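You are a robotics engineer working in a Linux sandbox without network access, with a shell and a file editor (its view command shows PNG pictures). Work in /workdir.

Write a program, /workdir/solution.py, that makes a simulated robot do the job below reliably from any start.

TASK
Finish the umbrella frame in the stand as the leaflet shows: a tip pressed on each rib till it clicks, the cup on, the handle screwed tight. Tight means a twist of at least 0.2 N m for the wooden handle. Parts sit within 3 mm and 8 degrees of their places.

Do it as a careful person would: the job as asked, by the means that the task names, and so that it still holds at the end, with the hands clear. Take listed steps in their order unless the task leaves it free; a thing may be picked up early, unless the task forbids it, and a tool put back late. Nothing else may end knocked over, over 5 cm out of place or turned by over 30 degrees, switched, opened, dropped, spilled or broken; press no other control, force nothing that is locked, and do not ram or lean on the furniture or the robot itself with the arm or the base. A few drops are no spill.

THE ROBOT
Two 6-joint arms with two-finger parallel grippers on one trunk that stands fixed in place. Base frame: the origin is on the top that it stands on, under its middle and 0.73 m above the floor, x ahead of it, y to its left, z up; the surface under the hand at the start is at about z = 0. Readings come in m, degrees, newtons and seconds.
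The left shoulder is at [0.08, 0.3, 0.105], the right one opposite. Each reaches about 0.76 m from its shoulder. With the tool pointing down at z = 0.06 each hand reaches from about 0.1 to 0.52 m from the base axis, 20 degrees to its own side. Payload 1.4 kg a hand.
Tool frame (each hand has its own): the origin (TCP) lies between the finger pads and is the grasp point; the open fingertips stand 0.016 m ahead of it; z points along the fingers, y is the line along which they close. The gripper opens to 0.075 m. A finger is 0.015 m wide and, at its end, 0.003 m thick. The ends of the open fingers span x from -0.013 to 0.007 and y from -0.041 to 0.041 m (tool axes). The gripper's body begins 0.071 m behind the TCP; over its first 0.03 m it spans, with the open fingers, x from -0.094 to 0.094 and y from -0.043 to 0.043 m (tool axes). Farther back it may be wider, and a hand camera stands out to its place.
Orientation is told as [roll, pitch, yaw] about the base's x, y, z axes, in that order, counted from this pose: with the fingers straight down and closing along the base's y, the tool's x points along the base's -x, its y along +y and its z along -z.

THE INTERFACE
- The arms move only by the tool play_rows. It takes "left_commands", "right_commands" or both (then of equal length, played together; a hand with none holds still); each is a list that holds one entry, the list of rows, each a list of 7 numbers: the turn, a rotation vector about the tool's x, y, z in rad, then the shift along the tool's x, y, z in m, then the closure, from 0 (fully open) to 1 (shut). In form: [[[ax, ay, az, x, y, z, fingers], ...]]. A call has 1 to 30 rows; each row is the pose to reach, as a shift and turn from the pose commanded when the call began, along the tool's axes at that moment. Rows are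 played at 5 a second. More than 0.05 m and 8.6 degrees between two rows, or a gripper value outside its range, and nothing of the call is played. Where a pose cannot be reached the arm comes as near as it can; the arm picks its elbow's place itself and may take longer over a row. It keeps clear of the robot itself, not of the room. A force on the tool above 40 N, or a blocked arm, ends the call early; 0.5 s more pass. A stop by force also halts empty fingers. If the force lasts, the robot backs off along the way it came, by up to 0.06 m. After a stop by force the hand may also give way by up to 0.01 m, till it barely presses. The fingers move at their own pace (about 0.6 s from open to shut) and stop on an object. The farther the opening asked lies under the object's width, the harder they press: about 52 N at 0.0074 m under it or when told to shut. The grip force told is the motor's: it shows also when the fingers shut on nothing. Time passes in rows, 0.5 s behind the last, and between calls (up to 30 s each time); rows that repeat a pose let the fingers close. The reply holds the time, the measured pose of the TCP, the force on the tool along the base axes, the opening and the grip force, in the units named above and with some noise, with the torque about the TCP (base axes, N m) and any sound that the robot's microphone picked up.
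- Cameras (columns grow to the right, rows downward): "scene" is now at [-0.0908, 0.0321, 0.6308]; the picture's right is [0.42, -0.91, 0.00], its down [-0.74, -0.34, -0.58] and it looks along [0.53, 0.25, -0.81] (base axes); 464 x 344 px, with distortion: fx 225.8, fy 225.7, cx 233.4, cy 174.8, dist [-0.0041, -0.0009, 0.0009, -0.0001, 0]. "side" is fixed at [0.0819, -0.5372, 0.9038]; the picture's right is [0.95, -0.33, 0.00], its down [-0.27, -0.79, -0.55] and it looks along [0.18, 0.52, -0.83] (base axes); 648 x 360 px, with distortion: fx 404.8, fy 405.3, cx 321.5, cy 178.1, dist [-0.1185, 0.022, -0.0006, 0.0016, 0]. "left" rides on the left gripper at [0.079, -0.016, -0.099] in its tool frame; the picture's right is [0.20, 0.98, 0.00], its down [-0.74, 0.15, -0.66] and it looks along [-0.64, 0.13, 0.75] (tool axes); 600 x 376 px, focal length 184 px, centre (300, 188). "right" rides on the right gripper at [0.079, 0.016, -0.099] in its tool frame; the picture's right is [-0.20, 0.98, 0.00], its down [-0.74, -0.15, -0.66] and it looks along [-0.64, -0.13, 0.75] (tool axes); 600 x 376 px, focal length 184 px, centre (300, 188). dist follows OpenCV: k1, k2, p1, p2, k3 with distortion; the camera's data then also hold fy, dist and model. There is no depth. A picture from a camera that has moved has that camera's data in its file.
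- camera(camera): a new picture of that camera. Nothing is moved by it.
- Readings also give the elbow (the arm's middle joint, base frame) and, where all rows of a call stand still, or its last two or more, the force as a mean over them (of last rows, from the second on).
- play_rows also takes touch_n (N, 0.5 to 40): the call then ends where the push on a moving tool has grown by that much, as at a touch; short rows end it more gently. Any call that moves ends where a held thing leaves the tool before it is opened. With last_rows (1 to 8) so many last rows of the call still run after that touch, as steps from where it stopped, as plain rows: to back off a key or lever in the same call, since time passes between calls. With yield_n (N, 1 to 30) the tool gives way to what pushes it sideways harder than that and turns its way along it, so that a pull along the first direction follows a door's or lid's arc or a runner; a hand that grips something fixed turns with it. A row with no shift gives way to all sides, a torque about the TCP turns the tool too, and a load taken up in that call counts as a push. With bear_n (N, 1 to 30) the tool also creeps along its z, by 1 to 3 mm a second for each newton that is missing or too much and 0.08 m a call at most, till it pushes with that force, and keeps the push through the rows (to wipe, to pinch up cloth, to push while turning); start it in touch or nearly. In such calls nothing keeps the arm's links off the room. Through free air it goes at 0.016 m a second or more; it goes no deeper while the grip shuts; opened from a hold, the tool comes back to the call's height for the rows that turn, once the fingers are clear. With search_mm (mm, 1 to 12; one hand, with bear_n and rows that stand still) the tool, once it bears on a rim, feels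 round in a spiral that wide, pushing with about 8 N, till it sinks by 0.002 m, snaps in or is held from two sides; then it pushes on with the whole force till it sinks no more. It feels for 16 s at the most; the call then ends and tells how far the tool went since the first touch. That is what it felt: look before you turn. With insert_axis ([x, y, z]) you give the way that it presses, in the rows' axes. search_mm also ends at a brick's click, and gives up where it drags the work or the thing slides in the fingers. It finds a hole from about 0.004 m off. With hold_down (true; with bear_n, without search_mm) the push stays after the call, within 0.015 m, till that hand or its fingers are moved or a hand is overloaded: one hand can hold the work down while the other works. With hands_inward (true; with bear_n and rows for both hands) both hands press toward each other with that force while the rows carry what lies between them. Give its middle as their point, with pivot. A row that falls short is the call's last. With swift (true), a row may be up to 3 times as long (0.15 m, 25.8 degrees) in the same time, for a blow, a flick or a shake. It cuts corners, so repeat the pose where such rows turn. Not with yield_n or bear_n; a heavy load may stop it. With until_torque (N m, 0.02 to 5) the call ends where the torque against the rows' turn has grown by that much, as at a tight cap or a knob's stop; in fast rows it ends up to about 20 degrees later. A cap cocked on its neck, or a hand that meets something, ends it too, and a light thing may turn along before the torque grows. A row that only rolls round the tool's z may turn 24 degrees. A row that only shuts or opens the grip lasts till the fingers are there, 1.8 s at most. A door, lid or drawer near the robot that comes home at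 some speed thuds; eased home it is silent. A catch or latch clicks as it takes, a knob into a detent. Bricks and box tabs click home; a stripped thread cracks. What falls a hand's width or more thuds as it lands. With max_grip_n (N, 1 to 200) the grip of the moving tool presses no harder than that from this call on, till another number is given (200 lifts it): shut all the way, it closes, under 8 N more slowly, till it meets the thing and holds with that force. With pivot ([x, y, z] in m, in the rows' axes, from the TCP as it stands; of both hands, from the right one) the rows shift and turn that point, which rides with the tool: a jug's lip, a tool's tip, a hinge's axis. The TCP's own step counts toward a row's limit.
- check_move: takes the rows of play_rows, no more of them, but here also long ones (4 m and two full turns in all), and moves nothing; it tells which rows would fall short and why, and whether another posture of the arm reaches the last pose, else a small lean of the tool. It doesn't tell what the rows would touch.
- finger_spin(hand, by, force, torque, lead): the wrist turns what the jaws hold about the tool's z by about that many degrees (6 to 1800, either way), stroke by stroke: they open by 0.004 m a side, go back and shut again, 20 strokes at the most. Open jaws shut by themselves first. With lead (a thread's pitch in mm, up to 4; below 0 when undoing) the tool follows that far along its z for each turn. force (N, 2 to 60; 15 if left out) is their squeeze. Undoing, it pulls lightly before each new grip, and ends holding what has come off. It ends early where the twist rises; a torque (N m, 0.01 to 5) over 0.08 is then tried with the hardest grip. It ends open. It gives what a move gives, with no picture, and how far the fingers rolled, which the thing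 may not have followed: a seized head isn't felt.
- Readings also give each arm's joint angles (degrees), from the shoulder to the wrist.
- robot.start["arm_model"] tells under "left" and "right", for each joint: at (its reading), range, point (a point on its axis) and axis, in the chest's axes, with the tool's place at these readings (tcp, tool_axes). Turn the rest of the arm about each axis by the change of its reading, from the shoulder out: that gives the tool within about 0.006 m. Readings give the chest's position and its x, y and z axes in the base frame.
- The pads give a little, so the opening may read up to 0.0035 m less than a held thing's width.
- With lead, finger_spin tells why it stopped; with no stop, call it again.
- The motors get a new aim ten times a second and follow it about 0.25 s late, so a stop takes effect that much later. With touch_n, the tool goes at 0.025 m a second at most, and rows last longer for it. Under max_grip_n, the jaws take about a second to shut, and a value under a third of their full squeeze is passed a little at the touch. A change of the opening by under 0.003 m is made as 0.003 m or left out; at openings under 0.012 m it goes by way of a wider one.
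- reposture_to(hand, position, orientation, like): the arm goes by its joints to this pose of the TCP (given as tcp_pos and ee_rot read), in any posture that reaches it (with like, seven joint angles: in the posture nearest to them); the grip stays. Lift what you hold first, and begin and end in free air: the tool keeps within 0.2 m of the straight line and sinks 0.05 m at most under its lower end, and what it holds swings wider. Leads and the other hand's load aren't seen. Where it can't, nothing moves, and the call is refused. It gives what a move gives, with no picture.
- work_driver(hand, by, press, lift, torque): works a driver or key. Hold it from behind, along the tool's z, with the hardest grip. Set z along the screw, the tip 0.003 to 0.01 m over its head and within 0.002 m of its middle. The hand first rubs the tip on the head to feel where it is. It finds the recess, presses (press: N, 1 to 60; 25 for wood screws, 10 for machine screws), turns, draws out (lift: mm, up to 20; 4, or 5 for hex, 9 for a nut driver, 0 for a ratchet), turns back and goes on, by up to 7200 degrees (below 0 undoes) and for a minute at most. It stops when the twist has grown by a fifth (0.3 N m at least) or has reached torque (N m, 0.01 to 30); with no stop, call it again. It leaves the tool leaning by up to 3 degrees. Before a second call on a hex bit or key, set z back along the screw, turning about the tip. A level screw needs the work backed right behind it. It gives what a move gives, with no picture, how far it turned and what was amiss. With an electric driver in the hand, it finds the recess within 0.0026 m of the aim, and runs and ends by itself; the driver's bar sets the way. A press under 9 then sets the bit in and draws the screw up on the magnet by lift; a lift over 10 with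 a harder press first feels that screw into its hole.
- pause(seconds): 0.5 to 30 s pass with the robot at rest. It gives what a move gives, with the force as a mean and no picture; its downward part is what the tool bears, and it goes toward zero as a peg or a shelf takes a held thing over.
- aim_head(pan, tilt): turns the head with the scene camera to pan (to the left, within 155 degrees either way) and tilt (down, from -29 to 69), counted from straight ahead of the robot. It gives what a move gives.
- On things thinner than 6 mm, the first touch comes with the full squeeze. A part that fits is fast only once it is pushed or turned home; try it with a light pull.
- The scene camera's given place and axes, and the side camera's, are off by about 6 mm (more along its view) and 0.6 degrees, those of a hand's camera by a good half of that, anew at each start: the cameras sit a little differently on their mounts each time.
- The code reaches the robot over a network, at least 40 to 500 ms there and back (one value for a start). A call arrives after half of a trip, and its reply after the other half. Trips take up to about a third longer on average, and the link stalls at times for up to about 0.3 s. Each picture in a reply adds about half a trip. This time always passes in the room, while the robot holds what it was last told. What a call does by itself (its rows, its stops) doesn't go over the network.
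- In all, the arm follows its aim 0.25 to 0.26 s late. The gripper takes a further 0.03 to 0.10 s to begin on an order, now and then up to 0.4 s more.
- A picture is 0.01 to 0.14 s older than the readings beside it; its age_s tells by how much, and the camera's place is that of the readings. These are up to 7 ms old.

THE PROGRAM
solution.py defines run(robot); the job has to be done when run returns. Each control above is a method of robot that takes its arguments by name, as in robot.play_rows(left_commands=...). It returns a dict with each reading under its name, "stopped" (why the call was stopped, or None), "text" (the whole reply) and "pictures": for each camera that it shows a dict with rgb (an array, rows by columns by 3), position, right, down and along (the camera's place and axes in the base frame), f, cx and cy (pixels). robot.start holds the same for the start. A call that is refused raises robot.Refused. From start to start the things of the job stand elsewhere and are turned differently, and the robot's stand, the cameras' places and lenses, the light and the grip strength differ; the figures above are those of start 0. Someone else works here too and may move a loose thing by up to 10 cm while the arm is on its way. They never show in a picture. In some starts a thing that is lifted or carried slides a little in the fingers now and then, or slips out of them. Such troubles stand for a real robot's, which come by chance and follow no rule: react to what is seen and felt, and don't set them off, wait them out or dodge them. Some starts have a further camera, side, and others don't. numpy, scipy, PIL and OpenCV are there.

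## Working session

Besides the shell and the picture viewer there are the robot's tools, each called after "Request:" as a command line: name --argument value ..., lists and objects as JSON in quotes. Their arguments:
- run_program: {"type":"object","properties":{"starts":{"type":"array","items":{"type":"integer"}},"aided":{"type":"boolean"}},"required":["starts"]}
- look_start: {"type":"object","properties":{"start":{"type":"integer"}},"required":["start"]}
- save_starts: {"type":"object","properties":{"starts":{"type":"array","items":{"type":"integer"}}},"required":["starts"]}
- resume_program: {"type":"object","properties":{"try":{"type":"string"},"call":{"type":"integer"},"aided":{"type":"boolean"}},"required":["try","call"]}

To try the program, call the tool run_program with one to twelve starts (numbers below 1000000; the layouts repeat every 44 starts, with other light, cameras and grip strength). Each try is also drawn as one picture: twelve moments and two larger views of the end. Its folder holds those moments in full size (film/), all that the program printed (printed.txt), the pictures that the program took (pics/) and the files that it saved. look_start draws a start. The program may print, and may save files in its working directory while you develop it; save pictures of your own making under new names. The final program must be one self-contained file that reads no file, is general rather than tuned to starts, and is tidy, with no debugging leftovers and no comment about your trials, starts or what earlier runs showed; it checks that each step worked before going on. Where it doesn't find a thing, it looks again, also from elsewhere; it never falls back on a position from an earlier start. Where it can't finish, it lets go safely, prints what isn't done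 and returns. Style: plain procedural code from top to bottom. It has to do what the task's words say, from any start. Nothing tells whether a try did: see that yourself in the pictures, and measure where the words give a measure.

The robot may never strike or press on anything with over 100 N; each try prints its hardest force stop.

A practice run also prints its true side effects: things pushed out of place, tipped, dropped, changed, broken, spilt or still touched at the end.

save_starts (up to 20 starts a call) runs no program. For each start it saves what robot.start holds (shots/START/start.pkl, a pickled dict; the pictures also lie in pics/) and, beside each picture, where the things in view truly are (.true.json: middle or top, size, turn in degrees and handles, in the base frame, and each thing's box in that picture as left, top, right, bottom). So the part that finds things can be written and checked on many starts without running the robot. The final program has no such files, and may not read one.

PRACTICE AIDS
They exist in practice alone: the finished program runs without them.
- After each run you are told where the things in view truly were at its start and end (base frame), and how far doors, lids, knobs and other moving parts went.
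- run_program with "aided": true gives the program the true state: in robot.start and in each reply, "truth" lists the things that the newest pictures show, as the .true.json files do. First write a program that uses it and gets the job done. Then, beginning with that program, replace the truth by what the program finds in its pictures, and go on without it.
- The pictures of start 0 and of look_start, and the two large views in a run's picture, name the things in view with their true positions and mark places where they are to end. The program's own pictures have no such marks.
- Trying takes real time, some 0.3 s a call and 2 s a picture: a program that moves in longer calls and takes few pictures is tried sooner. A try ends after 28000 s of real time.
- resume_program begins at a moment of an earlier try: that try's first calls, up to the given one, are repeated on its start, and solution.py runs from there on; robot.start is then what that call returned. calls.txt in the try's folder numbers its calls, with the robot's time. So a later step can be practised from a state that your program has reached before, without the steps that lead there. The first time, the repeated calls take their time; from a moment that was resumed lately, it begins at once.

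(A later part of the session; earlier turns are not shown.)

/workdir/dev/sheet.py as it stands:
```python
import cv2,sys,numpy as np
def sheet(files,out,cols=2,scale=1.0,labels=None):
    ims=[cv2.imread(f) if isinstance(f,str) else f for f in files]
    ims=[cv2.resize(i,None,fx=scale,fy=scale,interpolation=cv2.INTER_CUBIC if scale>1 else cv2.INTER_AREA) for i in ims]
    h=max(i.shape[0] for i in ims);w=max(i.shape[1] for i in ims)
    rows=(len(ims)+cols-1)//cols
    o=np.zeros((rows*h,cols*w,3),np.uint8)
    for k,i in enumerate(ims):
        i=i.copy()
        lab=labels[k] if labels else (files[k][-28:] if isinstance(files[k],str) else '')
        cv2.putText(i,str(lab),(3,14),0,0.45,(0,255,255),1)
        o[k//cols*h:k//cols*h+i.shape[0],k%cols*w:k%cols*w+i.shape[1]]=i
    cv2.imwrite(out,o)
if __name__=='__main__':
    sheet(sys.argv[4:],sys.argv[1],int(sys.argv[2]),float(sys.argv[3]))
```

View /workdir/dev/a.png

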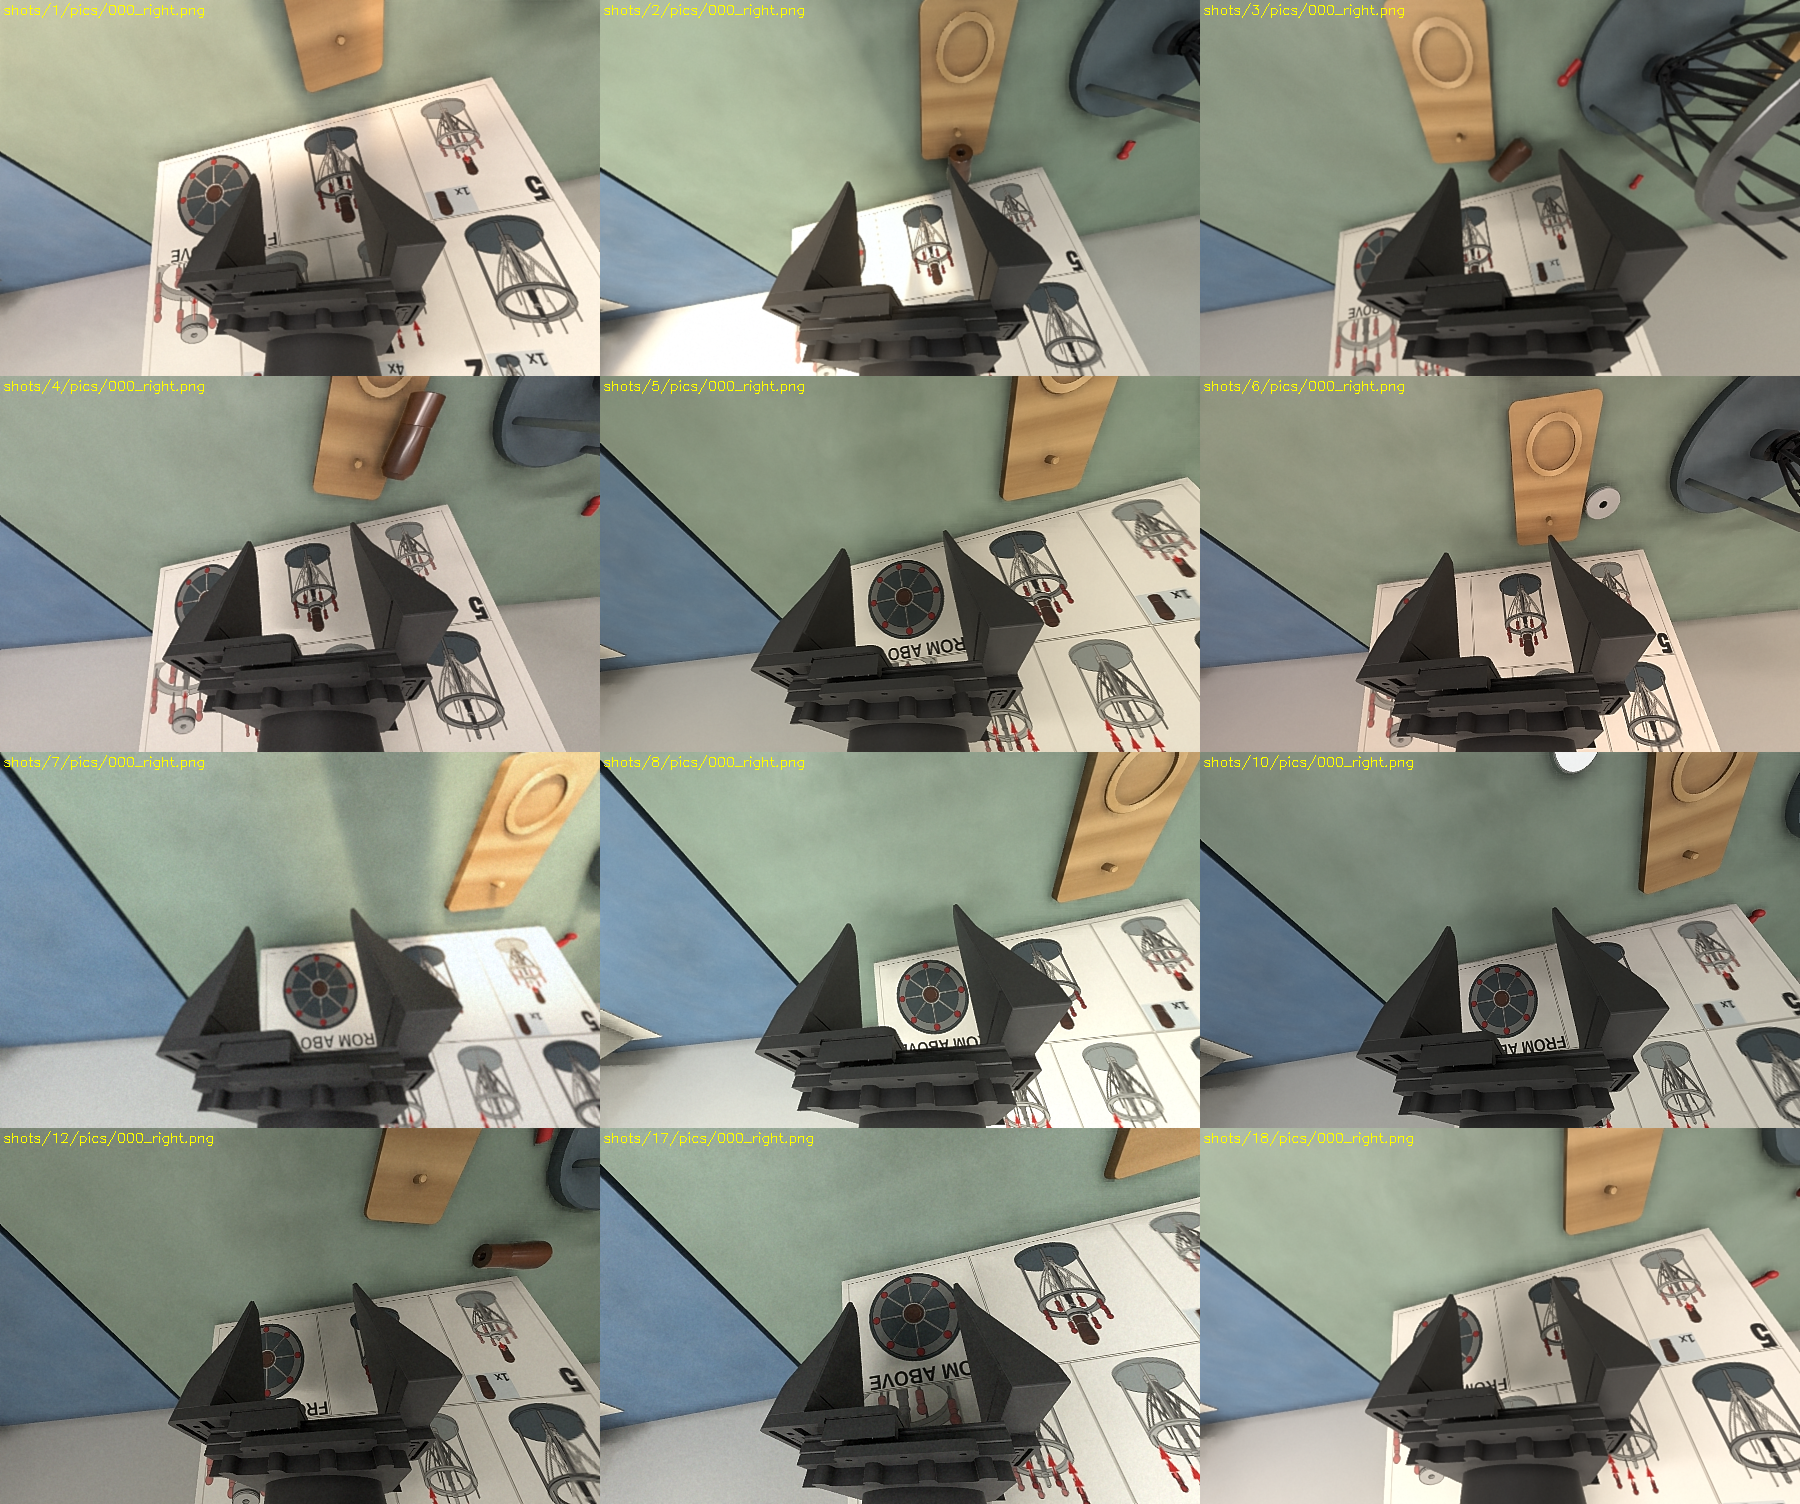

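```bash
cd /workdir; cat > dev/kin.py <<'E'
import math
import numpy as np
import cv2
from scipy.spatial.transform import Rotation

UP = np.array([0.0, 0.0, 1.0])
DOWN_POSE = np.diag([-1.0, 1.0, -1.0])
SIGN = {"left": 1.0, "right": -1.0}
BASE_X, BASE_Y, SHOULDER_OUT, SHOULDER_Z = 0.06, 0.3, 0.02, 0.105
UPPER, FORE, FORE_BEND, WRIST = 0.264, 0.2522, math.radians(13.76), 0.0739
TCP_FROM_WRIST = np.array([0.044, 0.0, 0.1663])
LIMITS = np.radians([[-148, 173], [-88, 118], [2, 175], [-88, 88], [2, 178], [-118, 118]])

def rot(v):
    return cv2.Rodrigues(np.asarray(v, float))[0]
def rotvec(R):
    return Rotation.from_matrix(R).as_rotvec()
def rx(a):
    c, s = math.cos(a), math.sin(a)
    return np.array([[1, 0, 0], [0, c, -s], [0, s, c]])
def ry(a):
    c, s = math.cos(a), math.sin(a)
    return np.array([[c, 0, s], [0, 1, 0], [-s, 0, c]])
def rz(a):
    c, s = math.cos(a), math.sin(a)
    return np.array([[c, -s, 0], [s, c, 0], [0, 0, 1]])
def unit(v):
    v = np.asarray(v, float)
    return v / (np.linalg.norm(v) + 1e-12)
def tool_axes(yaw, lean):
    """level jaws; fingers lean from straight down toward heading yaw"""
    return rz(yaw) @ ry(-lean) @ DOWN_POSE

def chain(side, q):
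    s = SIGN[side]
    R = rz(-s * q[0])
    sh = np.array([BASE_X, s * BASE_Y, SHOULDER_Z]) + R[:, 0] * SHOULDER_OUT
    el = sh + (R @ ry(q[1]))[:, 2] * UPPER
    wr = el + (R @ ry(q[1] + q[2] - FORE_BEND))[:, 2] * FORE
    R = R @ ry(q[1] + q[2] + q[3])
    w = wr + R[:, 2] * WRIST
    R = R @ rx(-s * (q[4] - math.pi / 2)) @ rz(-s * q[5])
    return sh, el, wr, w, w + R @ TCP_FROM_WRIST, R
def fk(side, q):
    return chain(side, q)[4:]
def ik(side, p, R):
    s = SIGN[side]
    w = p - R @ TCP_FROM_WRIST - np.array([BASE_X, s * BASE_Y, SHOULDER_Z])
    az = math.atan2(w[1], w[0])
    M = rz(-az) @ R
    side_tilt = math.asin(max(-1, min(1, -M[1, 2])))
    pitch = math.atan2(M[0, 2], M[2, 2]) % (2 * math.pi)
    roll = math.atan2(M[1, 0], M[1, 1])
    u = math.hypot(w[0], w[1]) - SHOULDER_OUT - WRIST * math.sin(pitch)
    v = w[2] - WRIST * math.cos(pitch)
    c = (u * u + v * v - UPPER ** 2 - FORE ** 2) / (2 * UPPER * FORE)
    if abs(c) > 1:
        return None
    bend = math.acos(c)
    q2 = math.atan2(u, v) - math.atan2(FORE * math.sin(bend), UPPER + FORE * c)
    q3 = bend + FORE_BEND
    return np.array([-s * az, q2, q3, pitch - q2 - q3, math.pi / 2 - s * side_tilt, -s * roll])
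def slack(q):
    return -1.0 if q is None else float(min((q - LIMITS[:, 0]).min(), (LIMITS[:, 1] - q).min()))
def joints(r, side):
    return np.radians(np.delete(r[side + "_joint angles"], 2))
def read_pose(r, side):
    return np.array(r[side + "_tcp_pos"]), Rotation.from_euler("xyz", r[side + "_ee_rot"], degrees=True).as_matrix() @ DOWN_POSE
E
cat > dev/t1.py <<'E'
import pickle,sys
sys.path.insert(0,'dev')
from kin import *
np.set_printoptions(precision=4,suppress=True,linewidth=200)
for k in range(0,8):
    s=pickle.load(open(f'shots/{k}/start.pkl','rb'))
    for side in SIGN:
        q=joints(s,side);p,R=fk(side,q);p0,R0=read_pose(s,side)
        c=s['pictures'][side];Rc=np.array([c['right'],c['down'],c['along']]).T
        print(k,side,(p-p0)*1000,np.degrees(rotvec(R0.T@R)),np.degrees(ik(side,p0,R0)-q),'cam',R0.T@(c['position']-p0),(R0.T@Rc)[:,2],c['f'],c['rgb'].shape, c.get('dist'))
    print(s['pictures']['scene']['position'],s['pictures']['scene']['f'],s['pictures']['scene']['rgb'].shape,s['head pan, tilt'],s['pictures']['side']['position'],s['pictures']['side']['f'],s['chest position'])
# lean needed
for z in (0.2,0.22,0.24,0.26,0.28):
  out=[]
  for r in (0.25,0.3,0.35,0.4,0.45,0.5,0.55,0.6):
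    ok=[l for l in range(0,120,2) if slack(ik('left',np.array([0.06+r,0.3,z]),tool_axes(0,math.radians(l))))>0.03]
    out.append((r,ok[0],ok[-1]) if ok else None)
  print(z,out)
E
python3 dev/t1.py
```

```text
0 left [ 0.0832 -0.053   0.0322] [-0.0111  0.0109 -0.0001] [-0.0125 -0.0318  0.0513 -0.0304 -0.0108 -0.0125] cam [ 0.0788 -0.0166 -0.0996] [-0.6424  0.1324  0.7547] 183.7 (376, 600, 3) None
0 right [ 0.0259  0.0745 -0.0027] [-0.007  -0.0063 -0.1001] [-0.0194  0.0001  0.0007  0.0058  0.0073  0.0806] cam [ 0.0784  0.0171 -0.0989] [-0.6421 -0.1343  0.7549] 183.7 (376, 600, 3) None
[-0.0908  0.0321  0.6308] 225.8 (344, 464, 3) [24.9, 54.3] [ 0.0819 -0.5372  0.9038] 404.8 [0.0002, 0.0001, 0.105]
1 left [0.0774 0.166  0.3072] [-0.007  -0.0861 -0.0984] [ 0.0328  0.065  -0.0086  0.029  -0.0086 -0.0671] cam [ 0.0792 -0.0164 -0.0998] [-0.6429  0.1333  0.7543] 183.7 (376, 600, 3) None
1 right [ 0.1817 -0.0844  0.125 ] [-0.0122 -0.0098 -0.0002] [ 0.0182 -0.038   0.0855 -0.038   0.012   0.0182] cam [ 0.078   0.0156 -0.0988] [-0.6421 -0.1335  0.7549] 183.7 (376, 600, 3) None
[-0.0953  0.0291  0.6248] 182.0 (344, 464, 3) [24.2, 58.9] [-0.2436 -0.7041  0.7582] 448.4 [-0.0, 0.0001, 0.1051]
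2 left [-0.1101  0.0634  0.1801] [-0.0071  0.0157  0.0999] [-0.0052  0.0092  0.0252 -0.0501 -0.0068  0.0949] cam [ 0.0788 -0.0161 -0.0997] [-0.6437  0.1315  0.7538] 183.7 (376, 600, 3) None
2 right [ 0.0331 -0.1629 -0.0003] [-0.007  -0.0063  0.0999] [ 0.0387 -0.0017  0.0033  0.0041  0.0063 -0.0613] cam [ 0.0801  0.016  -0.099 ] [-0.6432 -0.135   0.7537] 183.7 (376, 600, 3) None
[-0.0794 -0.0212  0.6405] 191.2 (344, 464, 3) [-14.8, 47.3] [-0.3098 -0.7078  1.1331] 448.4 [-0.0, -0.0, 0.1051]
3 left [0.0647 0.1679 0.1166] [-0.0054 -0.0843  0.0014] [ 0.0222  0.0687 -0.0574  0.0726 -0.007   0.0223] cam [ 0.0794 -0.0163 -0.0997] [-0.6442  0.1329  0.7532] 183.7 (376, 600, 3) None
3 right [-0.0414  0.1409  0.3214] [-0.0859  0.0138  0.0002] [ 0.0162 -0.0087  0.0825 -0.0864  0.0859  0.0162] cam [ 0.0787  0.0146 -0.0993] [-0.6429 -0.1336  0.7541] 183.7 (376, 600, 3) None
[-0.0824 -0.0066  0.6329] 242.3 (344, 464, 3) [-4.9, 52.7] [-0.2681  0.3584  0.8166] 448.4 [0.0001, 0.0001, 0.105]
4 left [-0.5306 -0.0266 -0.0846] [-0.0088  0.1156  0.0983] [-0.0194  0.0124 -0.0578 -0.07   -0.0067  0.0807] cam [ 0.0792 -0.016  -0.0997] [-0.6441  0.1312  0.7536] 183.7 (376, 600, 3) None
4 right [-0.0329 -0.1323  0.0865] [-0.0842  0.0124  0.0002] [ 0.056  -0.0047  0.0234 -0.0306  0.0834  0.056 ] cam [ 0.0793  0.0146 -0.0987] [-0.6441 -0.1337  0.7531] 183.7 (376, 600, 3) None
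[-0.0909 -0.0028  0.6231] 227.0 (344, 464, 3) [-2.4, 60.3] [-0.3684  0.3916  0.6867] 448.4 [0.0001, -0.0001, 0.1051]
5 left [ 0.105   0.0534 -0.175 ] [-0.0079  0.0109 -0.0001] [ 0.0048 -0.0352  0.0091  0.015  -0.0078  0.0048] cam [ 0.0765 -0.0161 -0.0971] [-0.6424  0.1327  0.7549] 183.7 (376, 600, 3) None
5 right [-0.2536  0.2649  0.054 ] [ 0.0193  0.0138 -0.0997] [-0.0593  0.0473 -0.0589 -0.0016 -0.018   0.0406] cam [ 0.0797  0.0174 -0.0989] [-0.6424 -0.1349  0.7544] 183.7 (376, 600, 3) None
[-0.0845  0.0159  0.6319] 209.2 (344, 464, 3) [11.9, 53.4] [ 0.573  -0.4811  0.8603] 378.9 [0.0001, 0.0, 0.1049]
6 left [-0.0833  0.0945  0.062 ] [-0.0117  0.0152 -0.0002] [ 0.009   0.0043  0.0051 -0.025  -0.0115  0.0091] cam [ 0.079  -0.0163 -0.0997] [-0.6425  0.1343  0.7545] 183.7 (376, 600, 3) None
6 right [0.1211 0.2582 0.2598] [-0.0842 -0.0879 -0.0009] [-0.0026  0.0565 -0.0071  0.04    0.0827 -0.0027] cam [ 0.0802  0.0168 -0.0988] [-0.6424 -0.1318  0.755 ] 183.7 (376, 600, 3) None
[-0.0991 -0.0083  0.6163] 213.7 (344, 464, 3) [-7.7, 66.3] [-0.1434 -0.7501  0.7441] 448.4 [0.0001, -0.0001, 0.1048]
7 left [ 0.0025 -0.3574 -0.1351] [ 0.0921  0.0109 -0.0001] [-0.0134 -0.0099 -0.019   0.0196  0.0923 -0.0134] cam [ 0.0789 -0.0161 -0.0995] [-0.6424  0.1318  0.755 ] 183.7 (376, 600, 3) None
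7 right [0.133  0.0316 0.0882] [0.0212 0.0132 0.0003] [-0.0136 -0.0489  0.0892 -0.0537 -0.0207 -0.0137] cam [ 0.0804  0.0167 -0.099 ] [-0.642  -0.1344  0.7548] 183.7 (376, 600, 3) None
[-0.0869  0.0083  0.6277] 240.7 (344, 464, 3) [6.5, 56.6] [-0.1325 -0.4406  0.7843] 448.4 [-0.0, 0.0001, 0.105]
0.2 [(0.25, 8, 100), (0.3, 10, 102), (0.35, 12, 108), (0.4, 16, 108), (0.45, 22, 108), (0.5, 30, 110), (0.55, 40, 112), (0.6, 50, 116)]
0.22 [(0.25, 14, 104), (0.3, 14, 106), (0.35, 16, 112), (0.4, 20, 110), (0.45, 26, 110), (0.5, 34, 112), (0.55, 42, 114), (0.6, 52, 118)]
0.24 [(0.25, 18, 110), (0.3, 18, 112), (0.35, 20, 116), (0.4, 24, 114), (0.45, 30, 114), (0.5, 36, 114), (0.55, 46, 118), (0.6, 56, 118)]
0.26 [(0.25, 22, 114), (0.3, 22, 118), (0.35, 24, 118), (0.4, 28, 116), (0.45, 32, 116), (0.5, 40, 118), (0.55, 50, 118), (0.6, 58, 118)]
0.28 [(0.25, 28, 118), (0.3, 26, 118), (0.35, 28, 118), (0.4, 32, 118), (0.45, 36, 118), (0.5, 44, 118), (0.55, 52, 118), (0.6, 60, 118)]
```

```bash
cd /workdir; cat > dev/devlib.py <<'E'
import pickle
S = {"cmd": {}, "grip": {"left": 0.0, "right": 0.0}, "log": []}
np.set_printoptions(precision=4, suppress=True, linewidth=200)
def note(tag, r):
    S["last"] = r
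    d = {k: v for k, v in r.items() if k not in ("pictures",)}
    d["tag"] = tag
    d["cmd"] = dict(S["cmd"])
    d["pictures"] = {c: {k: v for k, v in p.items()} for c, p in r.get("pictures", {}).items()}
    S["log"].append(d)
    return r
def dump():
    pickle.dump(S["log"], open("log.pkl", "wb"))
def begin(robot):
    S["robot"] = robot
    note("start", robot.start)
    for side in SIGN:
        S["cmd"][side] = read_pose(robot.start, side)
def play(side, poses, grip=None, **kw):
    if grip is not None:
        S["grip"][side] = grip
    r = None
    for i in range(0, len(poses), 30):
        p0, R0 = S["cmd"][side]
        rows = [[*map(float, rotvec(R0.T @ R)), *map(float, R0.T @ (p - p0)), S["grip"][side]] for p, R in poses[i:i + 30]]
        r = S["robot"].play_rows(**{side + "_commands": [rows]}, **kw)
        S["cmd"][side] = poses[i:i + 30][-1]
        if r["stopped"]:
            print("STOP", r["stopped"])
            S["cmd"][side] = read_pose(r, side)
        note("play", r)
        if r["stopped"]:
            break
    return r
def line(a, b, step=0.03, turn=7):
    v = rotvec(a[1].T @ b[1])
    n = max(1, math.ceil(np.linalg.norm(b[0] - a[0]) / step), math.ceil(math.degrees(np.linalg.norm(v)) / turn))
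    return [(a[0] + (b[0] - a[0]) * k / n, a[1] @ rot(v * k / n)) for k in range(1, n + 1)]
def jpath(side, a, b, step=0.03, turn=7):
    qa, qb = ik(side, *a), ik(side, *b)
    assert slack(qb) > 0, (np.degrees(qb) if qb is not None else None)
    n = 1
    while True:
        P = [a] + [fk(side, qa + (qb - qa) * k / n) for k in range(1, n + 1)]
        if all(np.linalg.norm(u[0] - v[0]) < step and np.degrees(np.linalg.norm(rotvec(u[1].T @ v[1]))) < turn for u, v in zip(P, P[1:])):
            return P[1:]
        n += 1
def go(side, p, R, joint=True, hold=2, **kw):
    b = (np.array(p, float), R)
    P = jpath(side, S["cmd"][side], b) if joint else line(S["cmd"][side], b)
    r = play(side, P + [b] * hold, **kw)
    pr, Rr = read_pose(r, side)
    print(side, "go", np.array(p), "err mm", (pr - b[0]) * 1000, "deg", np.degrees(rotvec(Rr @ R.T)), "F", r[side + "_wrist_force"], r[side + "_moment"], "pics", list(r.get("pictures", {})))
    return r
def snap(cam, tag=""):
    return note("snap " + cam + " " + tag, S["robot"].camera(camera=cam))
def T(yaw, lean):
    return tool_axes(math.radians(yaw), math.radians(lean))
E
cat > dev/e1.py <<'E'
def run(robot):
    begin(robot)
    r = go("right", [0.30, -0.27, 0.2], T(0, 30))
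    print(r["text"]); print(list(r.keys()))
    r = snap("right"); print(r["text"]); print(list(r.keys()))
    r = note("head", robot.aim_head(pan=0, tilt=55)); print(r["text"]); print(list(r["pictures"]))
    go("right", [0.36, -0.27, 0.3], T(0, 40)); snap("right")
    go("right", [0.36, -0.18, 0.26], T(0, 30)); snap("right")
    go("right", [0.36, -0.36, 0.26], T(0, 30)); snap("right")
    go("right", [0.42, -0.2, 0.32], T(0, 35)); snap("right")
    go("right", [0.25, -0.25, 0.28], T(0, 35))
    go("left", [0.30, 0.28, 0.28], T(0, 35)); snap("left")
    c = np.array([0.287, 0.02, 0])
    for side, yaw, lean, back, z in [("left", -50, 35, 0.08, 0.28), ("left", -50, 35, 0.055, 0.25), ("left", -50, 45, 0.08, 0.24), ("left", -50, 60, 0.1, 0.24), ("left", -20, 40, 0.07, 0.26), ("left", -80, 40, 0.07, 0.26), ("left", -50, 35, 0.0, 0.3)]:
        p = c - back * np.array([math.cos(math.radians(yaw)), math.sin(math.radians(yaw)), 0]) + [0, 0, z]
        go(side, p, T(yaw, lean)); snap(side)
    snap("scene"); snap("side")
    go("right", [0.25, -0.1, 0.25], T(50, 45)); snap("right")
    go("right", [0.27, -0.08, 0.26], T(80, 60)); snap("right")
    go("right", [0.25, -0.25, 0.28], T(0, 35))
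    go("left", [0.30, 0.28, 0.28], T(0, 35))
    go("left", [0.31, 0.25, 0.08], T(0, 0)); snap("left")
    go("left", [0.28, 0.25, 0.07], T(0, 30)); snap("left")
    play("left", [S["cmd"]["left"]] * 4, grip=1.0); snap("left")
    play("left", [S["cmd"]["left"]] * 4, grip=0.7); snap("left")
    dump()
E
cat dev/kin.py dev/devlib.py dev/e1.py > solution.py
```

```text
(no output)
```

Request:
run_program --starts '[0]' --aided true

```text
start 0: the program crashed; ended at 11 s after 9 calls; force stops 0; side effects: none; picture: runs/003_start0/film.png
truly, at the start (base frame, m): silver tip cup middle [0.191, -0.096, 0.008], turned 77.0 degrees; red rib tip middle [0.421, 0.145, 0.005], turned -114.0 degrees; red rib tip middle [0.174, 0.17, 0.005], turned -145.0 degrees; red rib tip middle [0.262, 0.25, 0.026], turned -90.0 degrees; red rib tip middle [0.312, 0.25, 0.026], turned -90.0 degrees; red rib tip middle [0.312, 0.19, 0.026], turned -90.0 degrees; red rib tip middle [0.538, 0.03, 0.005], turned -8.0 degrees; red rib tip middle [0.443, 0.071, 0.005], turned -36.0 degrees; wooden handle middle [0.405, 0.025, 0.015], turned 144.0 degrees; tipping leaflet middle [0.517, -0.251, 0.133], turned -85.0 degrees; tip board middle [0.287, 0.22, 0.01], turned -90.0 degrees; handle board middle [0.279, -0.149, 0.012], turned -94.0 degrees; frame stand middle [0.287, 0.02, 0.105], turned -90.0 degrees
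truly, at the end (base frame, m): silver tip cup middle [0.191, -0.096, 0.008], turned 77.0 degrees; red rib tip middle [0.421, 0.145, 0.005], turned -114.0 degrees; red rib tip middle [0.174, 0.17, 0.005], turned -145.0 degrees; red rib tip middle [0.262, 0.25, 0.026], turned -90.0 degrees; red rib tip middle [0.262, 0.19, 0.026], turned -90.0 degrees; red rib tip middle [0.312, 0.25, 0.026], turned -90.0 degrees; red rib tip middle [0.312, 0.19, 0.026], turned -90.0 degrees; red rib tip middle [0.538, 0.03, 0.005], turned -8.0 degrees; red rib tip middle [0.443, 0.071, 0.005], turned -36.0 degrees; wooden handle middle [0.405, 0.025, 0.015], turned 144.0 degrees; tip board middle [0.287, 0.22, 0.01], turned -90.0 degrees; tipping leaflet middle [0.517, -0.251, 0.133], turned -85.0 degrees; frame stand middle [0.287, 0.02, 0.105], turned -90.0 degrees; handle board middle [0.279, -0.149, 0.012], turned -94.0 degrees
0001, 0.105]
chest axes: [[1.0, 0.0, 0.0], [0.0, 1.0, 0.0], [0.0, 0.0, 1.0]]
head pan, tilt: [24.9, 54.3]
['stopped', 'text', 't', 'left_tcp_pos', 'left_ee_rot', 'left_wrist_force', 'left_mean force', 'left_moment', 'left_grip_width', 'left_grasp_force', 'left_joint angles', 'left_elbow', 'right_tcp_pos', 'right_ee_rot', 'right_wrist_force', 'right_mean force', 'right_moment', 'right_grip_width', 'right_grasp_force', 'right_joint angles', 'right_elbow', "right joints allow a turn about the tool's z of", 'chest position', 'chest axes', 'head pan, tilt', 'truth', 'pictures']
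taken
['stopped', 'text', 'taken', 'truth', 'pictures']
t: 3.9
left_tcp_pos: [0.3971, 0.2934, 0.1126]
left_ee_rot: [-0.7, 0.7, 0.2]
left_wrist_force: [0.5, 0.2, -0.2]
left_moment: [0.0, -0.03, 0.02]
left_grip_width: 0.075
left_grasp_force: 0.0
left_joint angles: [0.7, 25.1, 0.0, 76.8, 78.8, 89.3, 0.9]
left_elbow: [0.1922, 0.298, 0.3438]
right_tcp_pos: [0.2991, -0.2702, 0.2027]
right_ee_rot: [0.3, -29.6, 0.7]
right_wrist_force: [1.1, -1.0, 1.5]
right_moment: [0.02, 0.06, 0.06]
right_grip_width: 0.075
right_grasp_force: 0.2
right_joint angles: [8.3, -21.7, 0.0, 106.2, 66.0, 93.4, 6.6]
right_elbow: [-0.017, -0.3111, 0.3501]
chest position: [0.0002, 0.0001, 0.105]
chest axes: [[1.0, 0.0, 0.0], [0.0, 1.0, 0.0], [0.0, 0.0, 1.0]]
head pan, tilt: [0.0, 55.1]
[]
right go [ 0.36 -0.27  0.3 ] err mm [ 0.2  5.1 -2.2] deg [ 1.2181 -0.5074  0.3338] F [-2.1, 0.5, -3.2] [0.07, -0.05, -0.02] pics []
right go [ 0.36 -0.18  0.26] err mm [-0.3  0.6 -2.3] deg [ 0.52   -0.0968  1.0004] F [-2.3, -0.9, -3.6] [0.07, -0.01, 0.05] pics []
right go [ 0.36 -0.36  0.26] err mm [ 2.  -1.9 -1.1] deg [-0.3422  0.8024 -0.9976] F [2.2, -1.1, 2.6] [-0.05, 0.02, -0.07] pics []
Traceback (most recent call last):
  File "solution.py", line 136, in run
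    go("right", [0.42, -0.2, 0.32], T(0, 35)); snap("right")
    ~~^^^^^^^^^^^^^^^^^^^^^^^^^^^^^^^^^^^^^^^
  File "solution.py", line 118, in go
    P = jpath(side, S["cmd"][side], b) if joint else line(S["cmd"][side], b)
        ~~~~~^^^^^^^^^^^^^^^^^^^^^^^^^
  File "solution.py", line 109, in jpath
    assert slack(qb) > 0, (np.degrees(qb) if qb is not None else None)
           ^^^^^^^^^^^^^
AssertionError: [ 18.3974  19.8981  35.0563  91.4448 100.4294  15.2405]
```

```bash
cd /workdir; ls -R runs/003_start0; cat runs/003_start0/calls.txt; head -50 runs/003_start0/printed.txt; cat runs/003_start0/pics/*right.json; python3 - <<'E'
import cv2,glob,sys
sys.path.insert(0,'dev')
from sheet import sheet
fs=sorted(glob.glob('runs/003_start0/pics/*right.png'))[-4:]
sheet([cv2.rotate(cv2.imread(f),cv2.ROTATE_180) for f in fs],'dev/a.png',2,1.6,labels=fs)
E
```

```text
runs/003_start0:
calls.txt
film
film.png
pics
printed.txt
solution.py

runs/003_start0/film:
00_0s.png
01_0s.png
02_0s.png
03_6s.png
04_6s.png
05_6s.png
06_6s.png
07_6s.png
08_6s.png
09_11s.png
10_11s.png
11_11s.png

runs/003_start0/pics:
000_left.json
000_left.png
000_right.json
000_right.png
000_scene.json
000_scene.png
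000_side.json
000_side.png
002_right.json
002_right.png
006_right.json
006_right.png
008_right.json
008_right.png
010_right.json
010_right.png
1 2.2 s play_rows
2 2.4 s camera
3 3.9 s aim_head
4 6.0 s play_rows
5 6.1 s camera
6 8.1 s play_rows
7 8.2 s camera
8 10.8 s play_rows
9 10.9 s camera
right go [ 0.3  -0.27  0.2 ] err mm [-1.2 -0.3  2.8] deg [0.2579 0.4016 0.8491] F [0.8, -0.9, 1.4] [0.02, 0.03, 0.04] pics []
t: 2.2
left_tcp_pos: [0.3971, 0.2934, 0.1126]
left_ee_rot: [-0.7, 0.7, 0.2]
left_wrist_force: [0.4, 0.1, 0.1]
left_mean force: [-0.19, 0.05, 0.07]
left_moment: [0.0, 0.02, -0.03]
left_grip_width: 0.075
left_grasp_force: 0.0
left_joint angles: [0.7, 25.1, 0.0, 76.8, 78.8, 89.3, 0.9]
left_elbow: [0.1922, 0.298, 0.3438]
right_tcp_pos: [0.2988, -0.2703, 0.2028]
right_ee_rot: [0.3, -29.6, 0.7]
right_wrist_force: [0.8, -0.9, 1.4]
right_mean force: [0.7, -0.71, 1.64]
right_moment: [0.02, 0.03, 0.04]
right_grip_width: 0.075
right_grasp_force: 0.0
right_joint angles: [8.3, -21.7, 0.0, 106.2, 66.1, 93.4, 6.6]
right_elbow: [-0.017, -0.3111, 0.3501]
right joints allow a turn about the tool's z of: [120.0, -130.0]
chest position: [0.0002, 0.0001, 0.105]
chest axes: [[1.0, 0.0, 0.0], [0.0, 1.0, 0.0], [0.0, 0.0, 1.0]]
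head pan, tilt: [24.9, 54.3]
['stopped', 'text', 't', 'left_tcp_pos', 'left_ee_rot', 'left_wrist_force', 'left_mean force', 'left_moment', 'left_grip_width', 'left_grasp_force', 'left_joint angles', 'left_elbow', 'right_tcp_pos', 'right_ee_rot', 'right_wrist_force', 'right_mean force', 'right_moment', 'right_grip_width', 'right_grasp_force', 'right_joint angles', 'right_elbow', "right joints allow a turn about the tool's z of", 'chest position', 'chest axes', 'head pan, tilt', 'truth', 'pictures']
taken
['stopped', 'text', 'taken', 'truth', 'pictures']
t: 3.9
left_tcp_pos: [0.3971, 0.2934, 0.1126]
left_ee_rot: [-0.7, 0.7, 0.2]
left_wrist_force: [0.5, 0.2, -0.2]
left_moment: [0.0, -0.03, 0.02]
left_grip_width: 0.075
left_grasp_force: 0.0
left_joint angles: [0.7, 25.1, 0.0, 76.8, 78.8, 89.3, 0.9]
left_elbow: [0.1922, 0.298, 0.3438]
right_tcp_pos: [0.2991, -0.2702, 0.2027]
right_ee_rot: [0.3, -29.6, 0.7]
right_wrist_force: [1.1, -1.0, 1.5]
right_moment: [0.02, 0.06, 0.06]
right_grip_width: 0.075
right_grasp_force: 0.2
right_joint angles: [8.3, -21.7, 0.0, 106.2, 66.0, 93.4, 6.6]
right_elbow: [-0.017, -0.3111, 0.3501]
chest position: [0.0002, 0.0001, 0.105]
chest axes: [[1.0, 0.0, 0.0], [0.0, 1.0, 0.0], [0.0, 0.0, 1.0]]
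head pan, tilt: [0.0, 55.1]
[]
right go [ 0.36 -0.27  0.3 ] err mm [ 0.2  5.1 -2.2] deg [ 1.2181 -0.5074  0.3338] F [-2.1, 0.5, -3.2] [0.07, -0.05, -0.02] pics []
right go [ 0.36 -0.18  0.26] err mm [-0.3  0.6 -2.3] deg [ 0.52   -0.0968  1.0004] F [-2.3, -0.9, -3.6] [0.07, -0.01, 0.05] pics []
{"position": [0.3217, -0.2801, 0.2219], "right": [0.1865, 0.9823, 0.0107], "down": [0.7533, -0.15, 0.6404], "along": [0.6308, -0.1114, -0.768], "f": 183.7, "cx": 300.0, "cy": 188.0, "age_s": 0.052}{"position": [0.1815, -0.2548, 0.2498], "right": [0.163, 0.981, 0.1046], "down": [0.3206, -0.1529, 0.9348], "along": [0.9331, -0.1189, -0.3394], "f": 183.7, "cx": 300.0, "cy": 188.0, "age_s": 0.031}{"position": [0.2361, -0.249, 0.322], "right": [0.1483, 0.9773, 0.1517], "down": [0.1376, -0.1722, 0.9754], "along": [0.9794, -0.1238, -0.1599], "f": 183.7, "cx": 300.0, "cy": 188.0, "age_s": 0.028}{"position": [0.2418, -0.1644, 0.3041], "right": [0.161, 0.9809, 0.1092], "down": [0.3137, -0.1558, 0.9367], "along": [0.9358, -0.1166, -0.3328], "f": 183.7, "cx": 300.0, "cy": 188.0, "age_s": 0.036}{"position": [0.2458, -0.3423, 0.3067], "right": [0.1938, 0.9766, 0.0928], "down": [0.3237, -0.1529, 0.9338], "along": [0.9261, -0.151, -0.3458], "f": 183.7, "cx": 300.0, "cy": 188.0, "age_s": 0.023}
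```

View /workdir/dev/a.png

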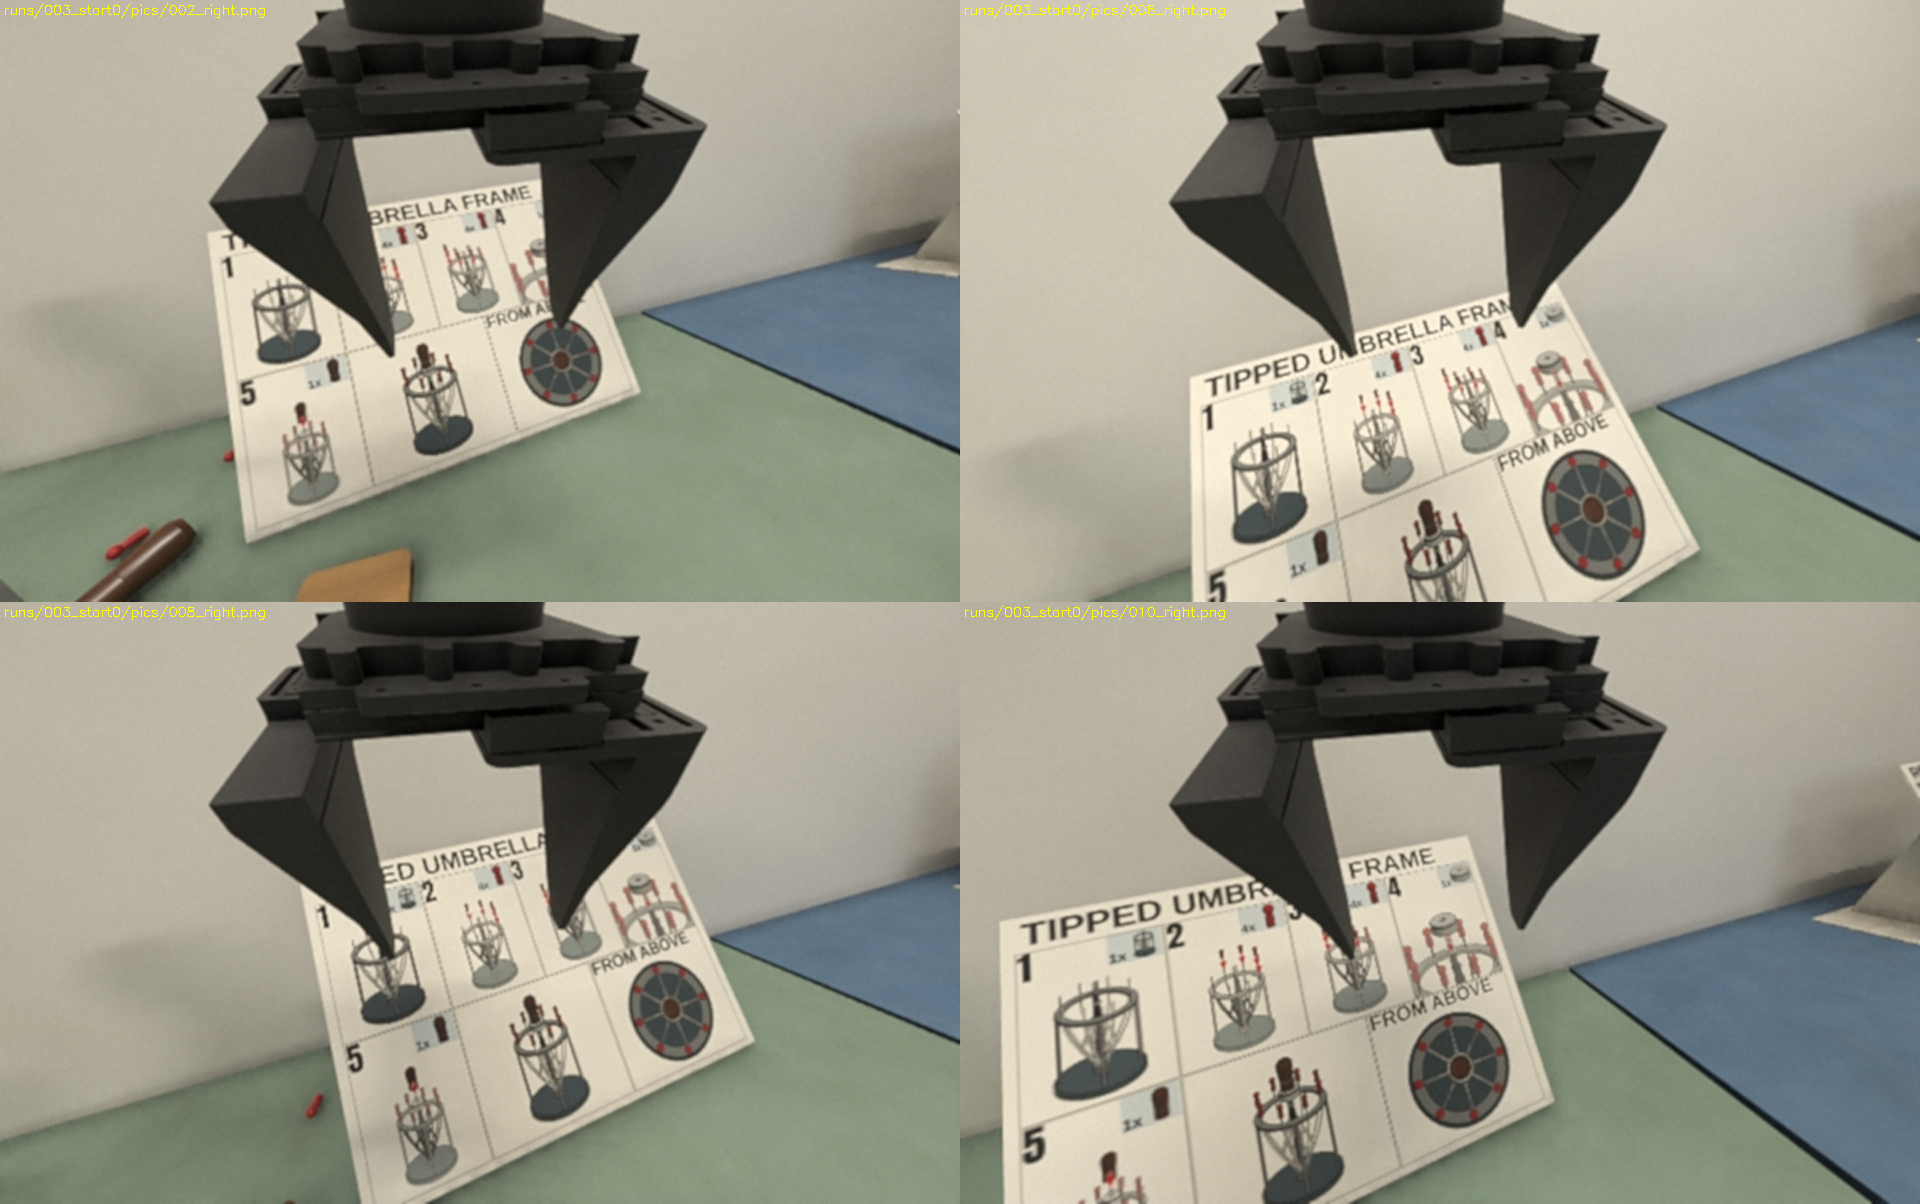

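View /workdir/runs/003_start0/film.png

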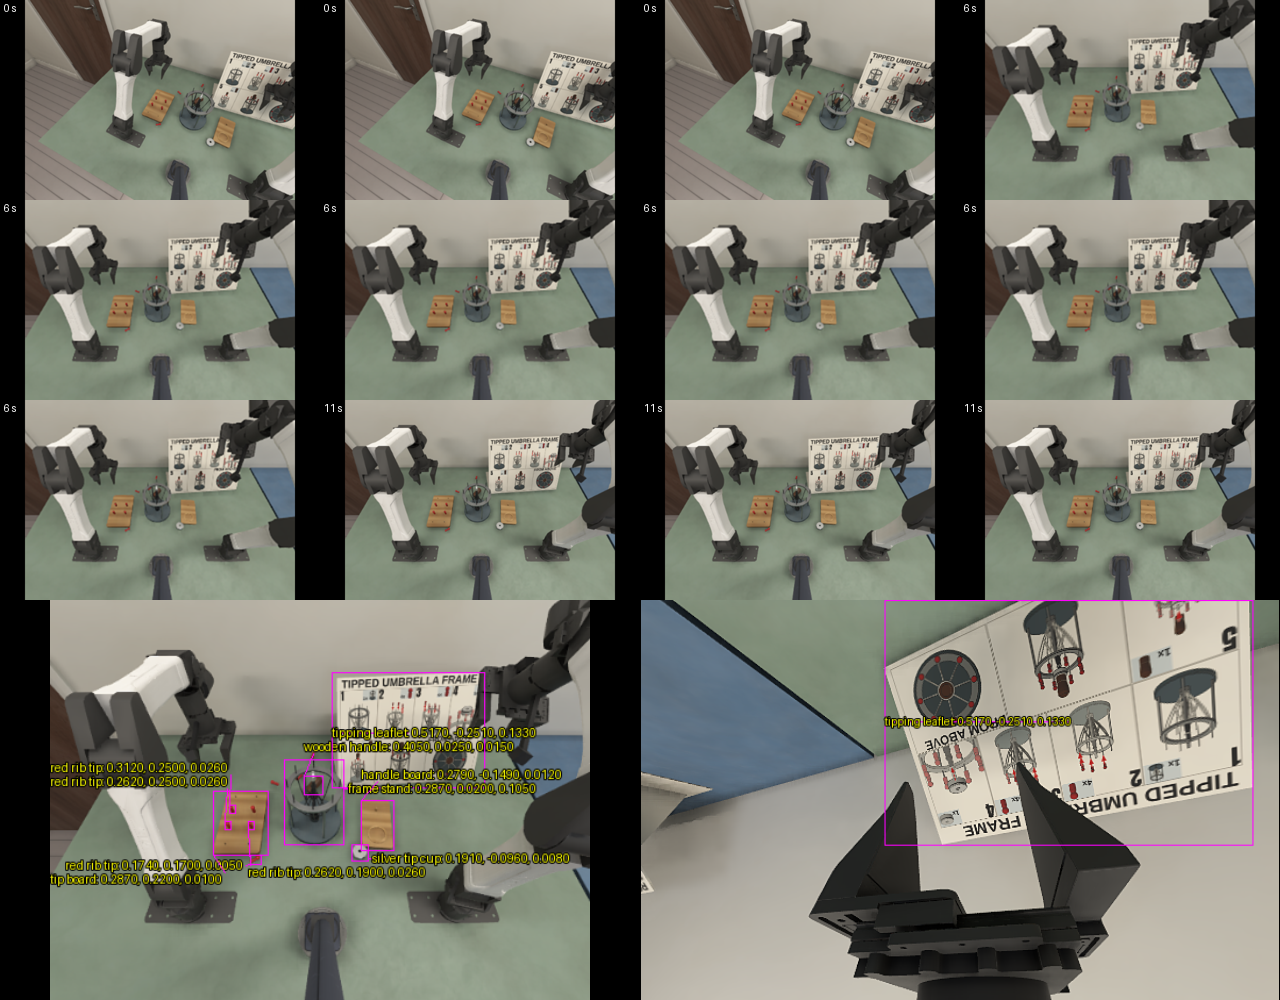

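```bash
cd /workdir; cat > dev/e1.py <<'E'
def run(robot):
  try:
    begin(robot)
    r = go("right", [0.33, -0.27, 0.2], T(0, 30))
    go("right", [0.44, -0.2, 0.29], T(0, 36)); snap("right")
    go("right", [0.47, -0.27, 0.285], T(0, 38)); snap("right")
    go("right", [0.46, -0.37, 0.28], T(0, 38)); snap("right")
    go("right", [0.25, -0.25, 0.28], T(0, 35))
    go("left", [0.30, 0.28, 0.28], T(0, 35)); snap("left")
    c = np.array([0.287, 0.02, 0])
    note("head", robot.aim_head(pan=0, tilt=55))
    for side, yaw, lean, back, z in [("left", -50, 35, 0.08, 0.28), ("left", -50, 35, 0.055, 0.25), ("left", -50, 45, 0.08, 0.24), ("left", -50, 60, 0.1, 0.24), ("left", -20, 40, 0.07, 0.26), ("left", -80, 40, 0.07, 0.26), ("left", -50, 35, 0.0, 0.28), ("left", -50, 25, 0.0, 0.245)]:
        p = c - back * np.array([math.cos(math.radians(yaw)), math.sin(math.radians(yaw)), 0]) + [0, 0, z]
        go(side, p, T(yaw, lean)); snap(side)
    snap("scene"); snap("side")
    go("right", [0.25, -0.1, 0.25], T(50, 45)); snap("right")
    go("right", [0.27, -0.08, 0.26], T(80, 60)); snap("right")
    go("right", [0.25, -0.25, 0.28], T(0, 35))
    go("left", [0.30, 0.28, 0.28], T(0, 35))
    go("left", [0.31, 0.25, 0.08], T(0, 0)); snap("left")
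    go("left", [0.28, 0.25, 0.07], T(0, 30)); snap("left")
    play("left", [S["cmd"]["left"]] * 4, grip=1.0); snap("left")
    play("left", [S["cmd"]["left"]] * 4, grip=0.7); snap("left")
  finally:
    dump()
E
cat dev/kin.py dev/devlib.py dev/e1.py > solution.py
```

```text
(no output)
```

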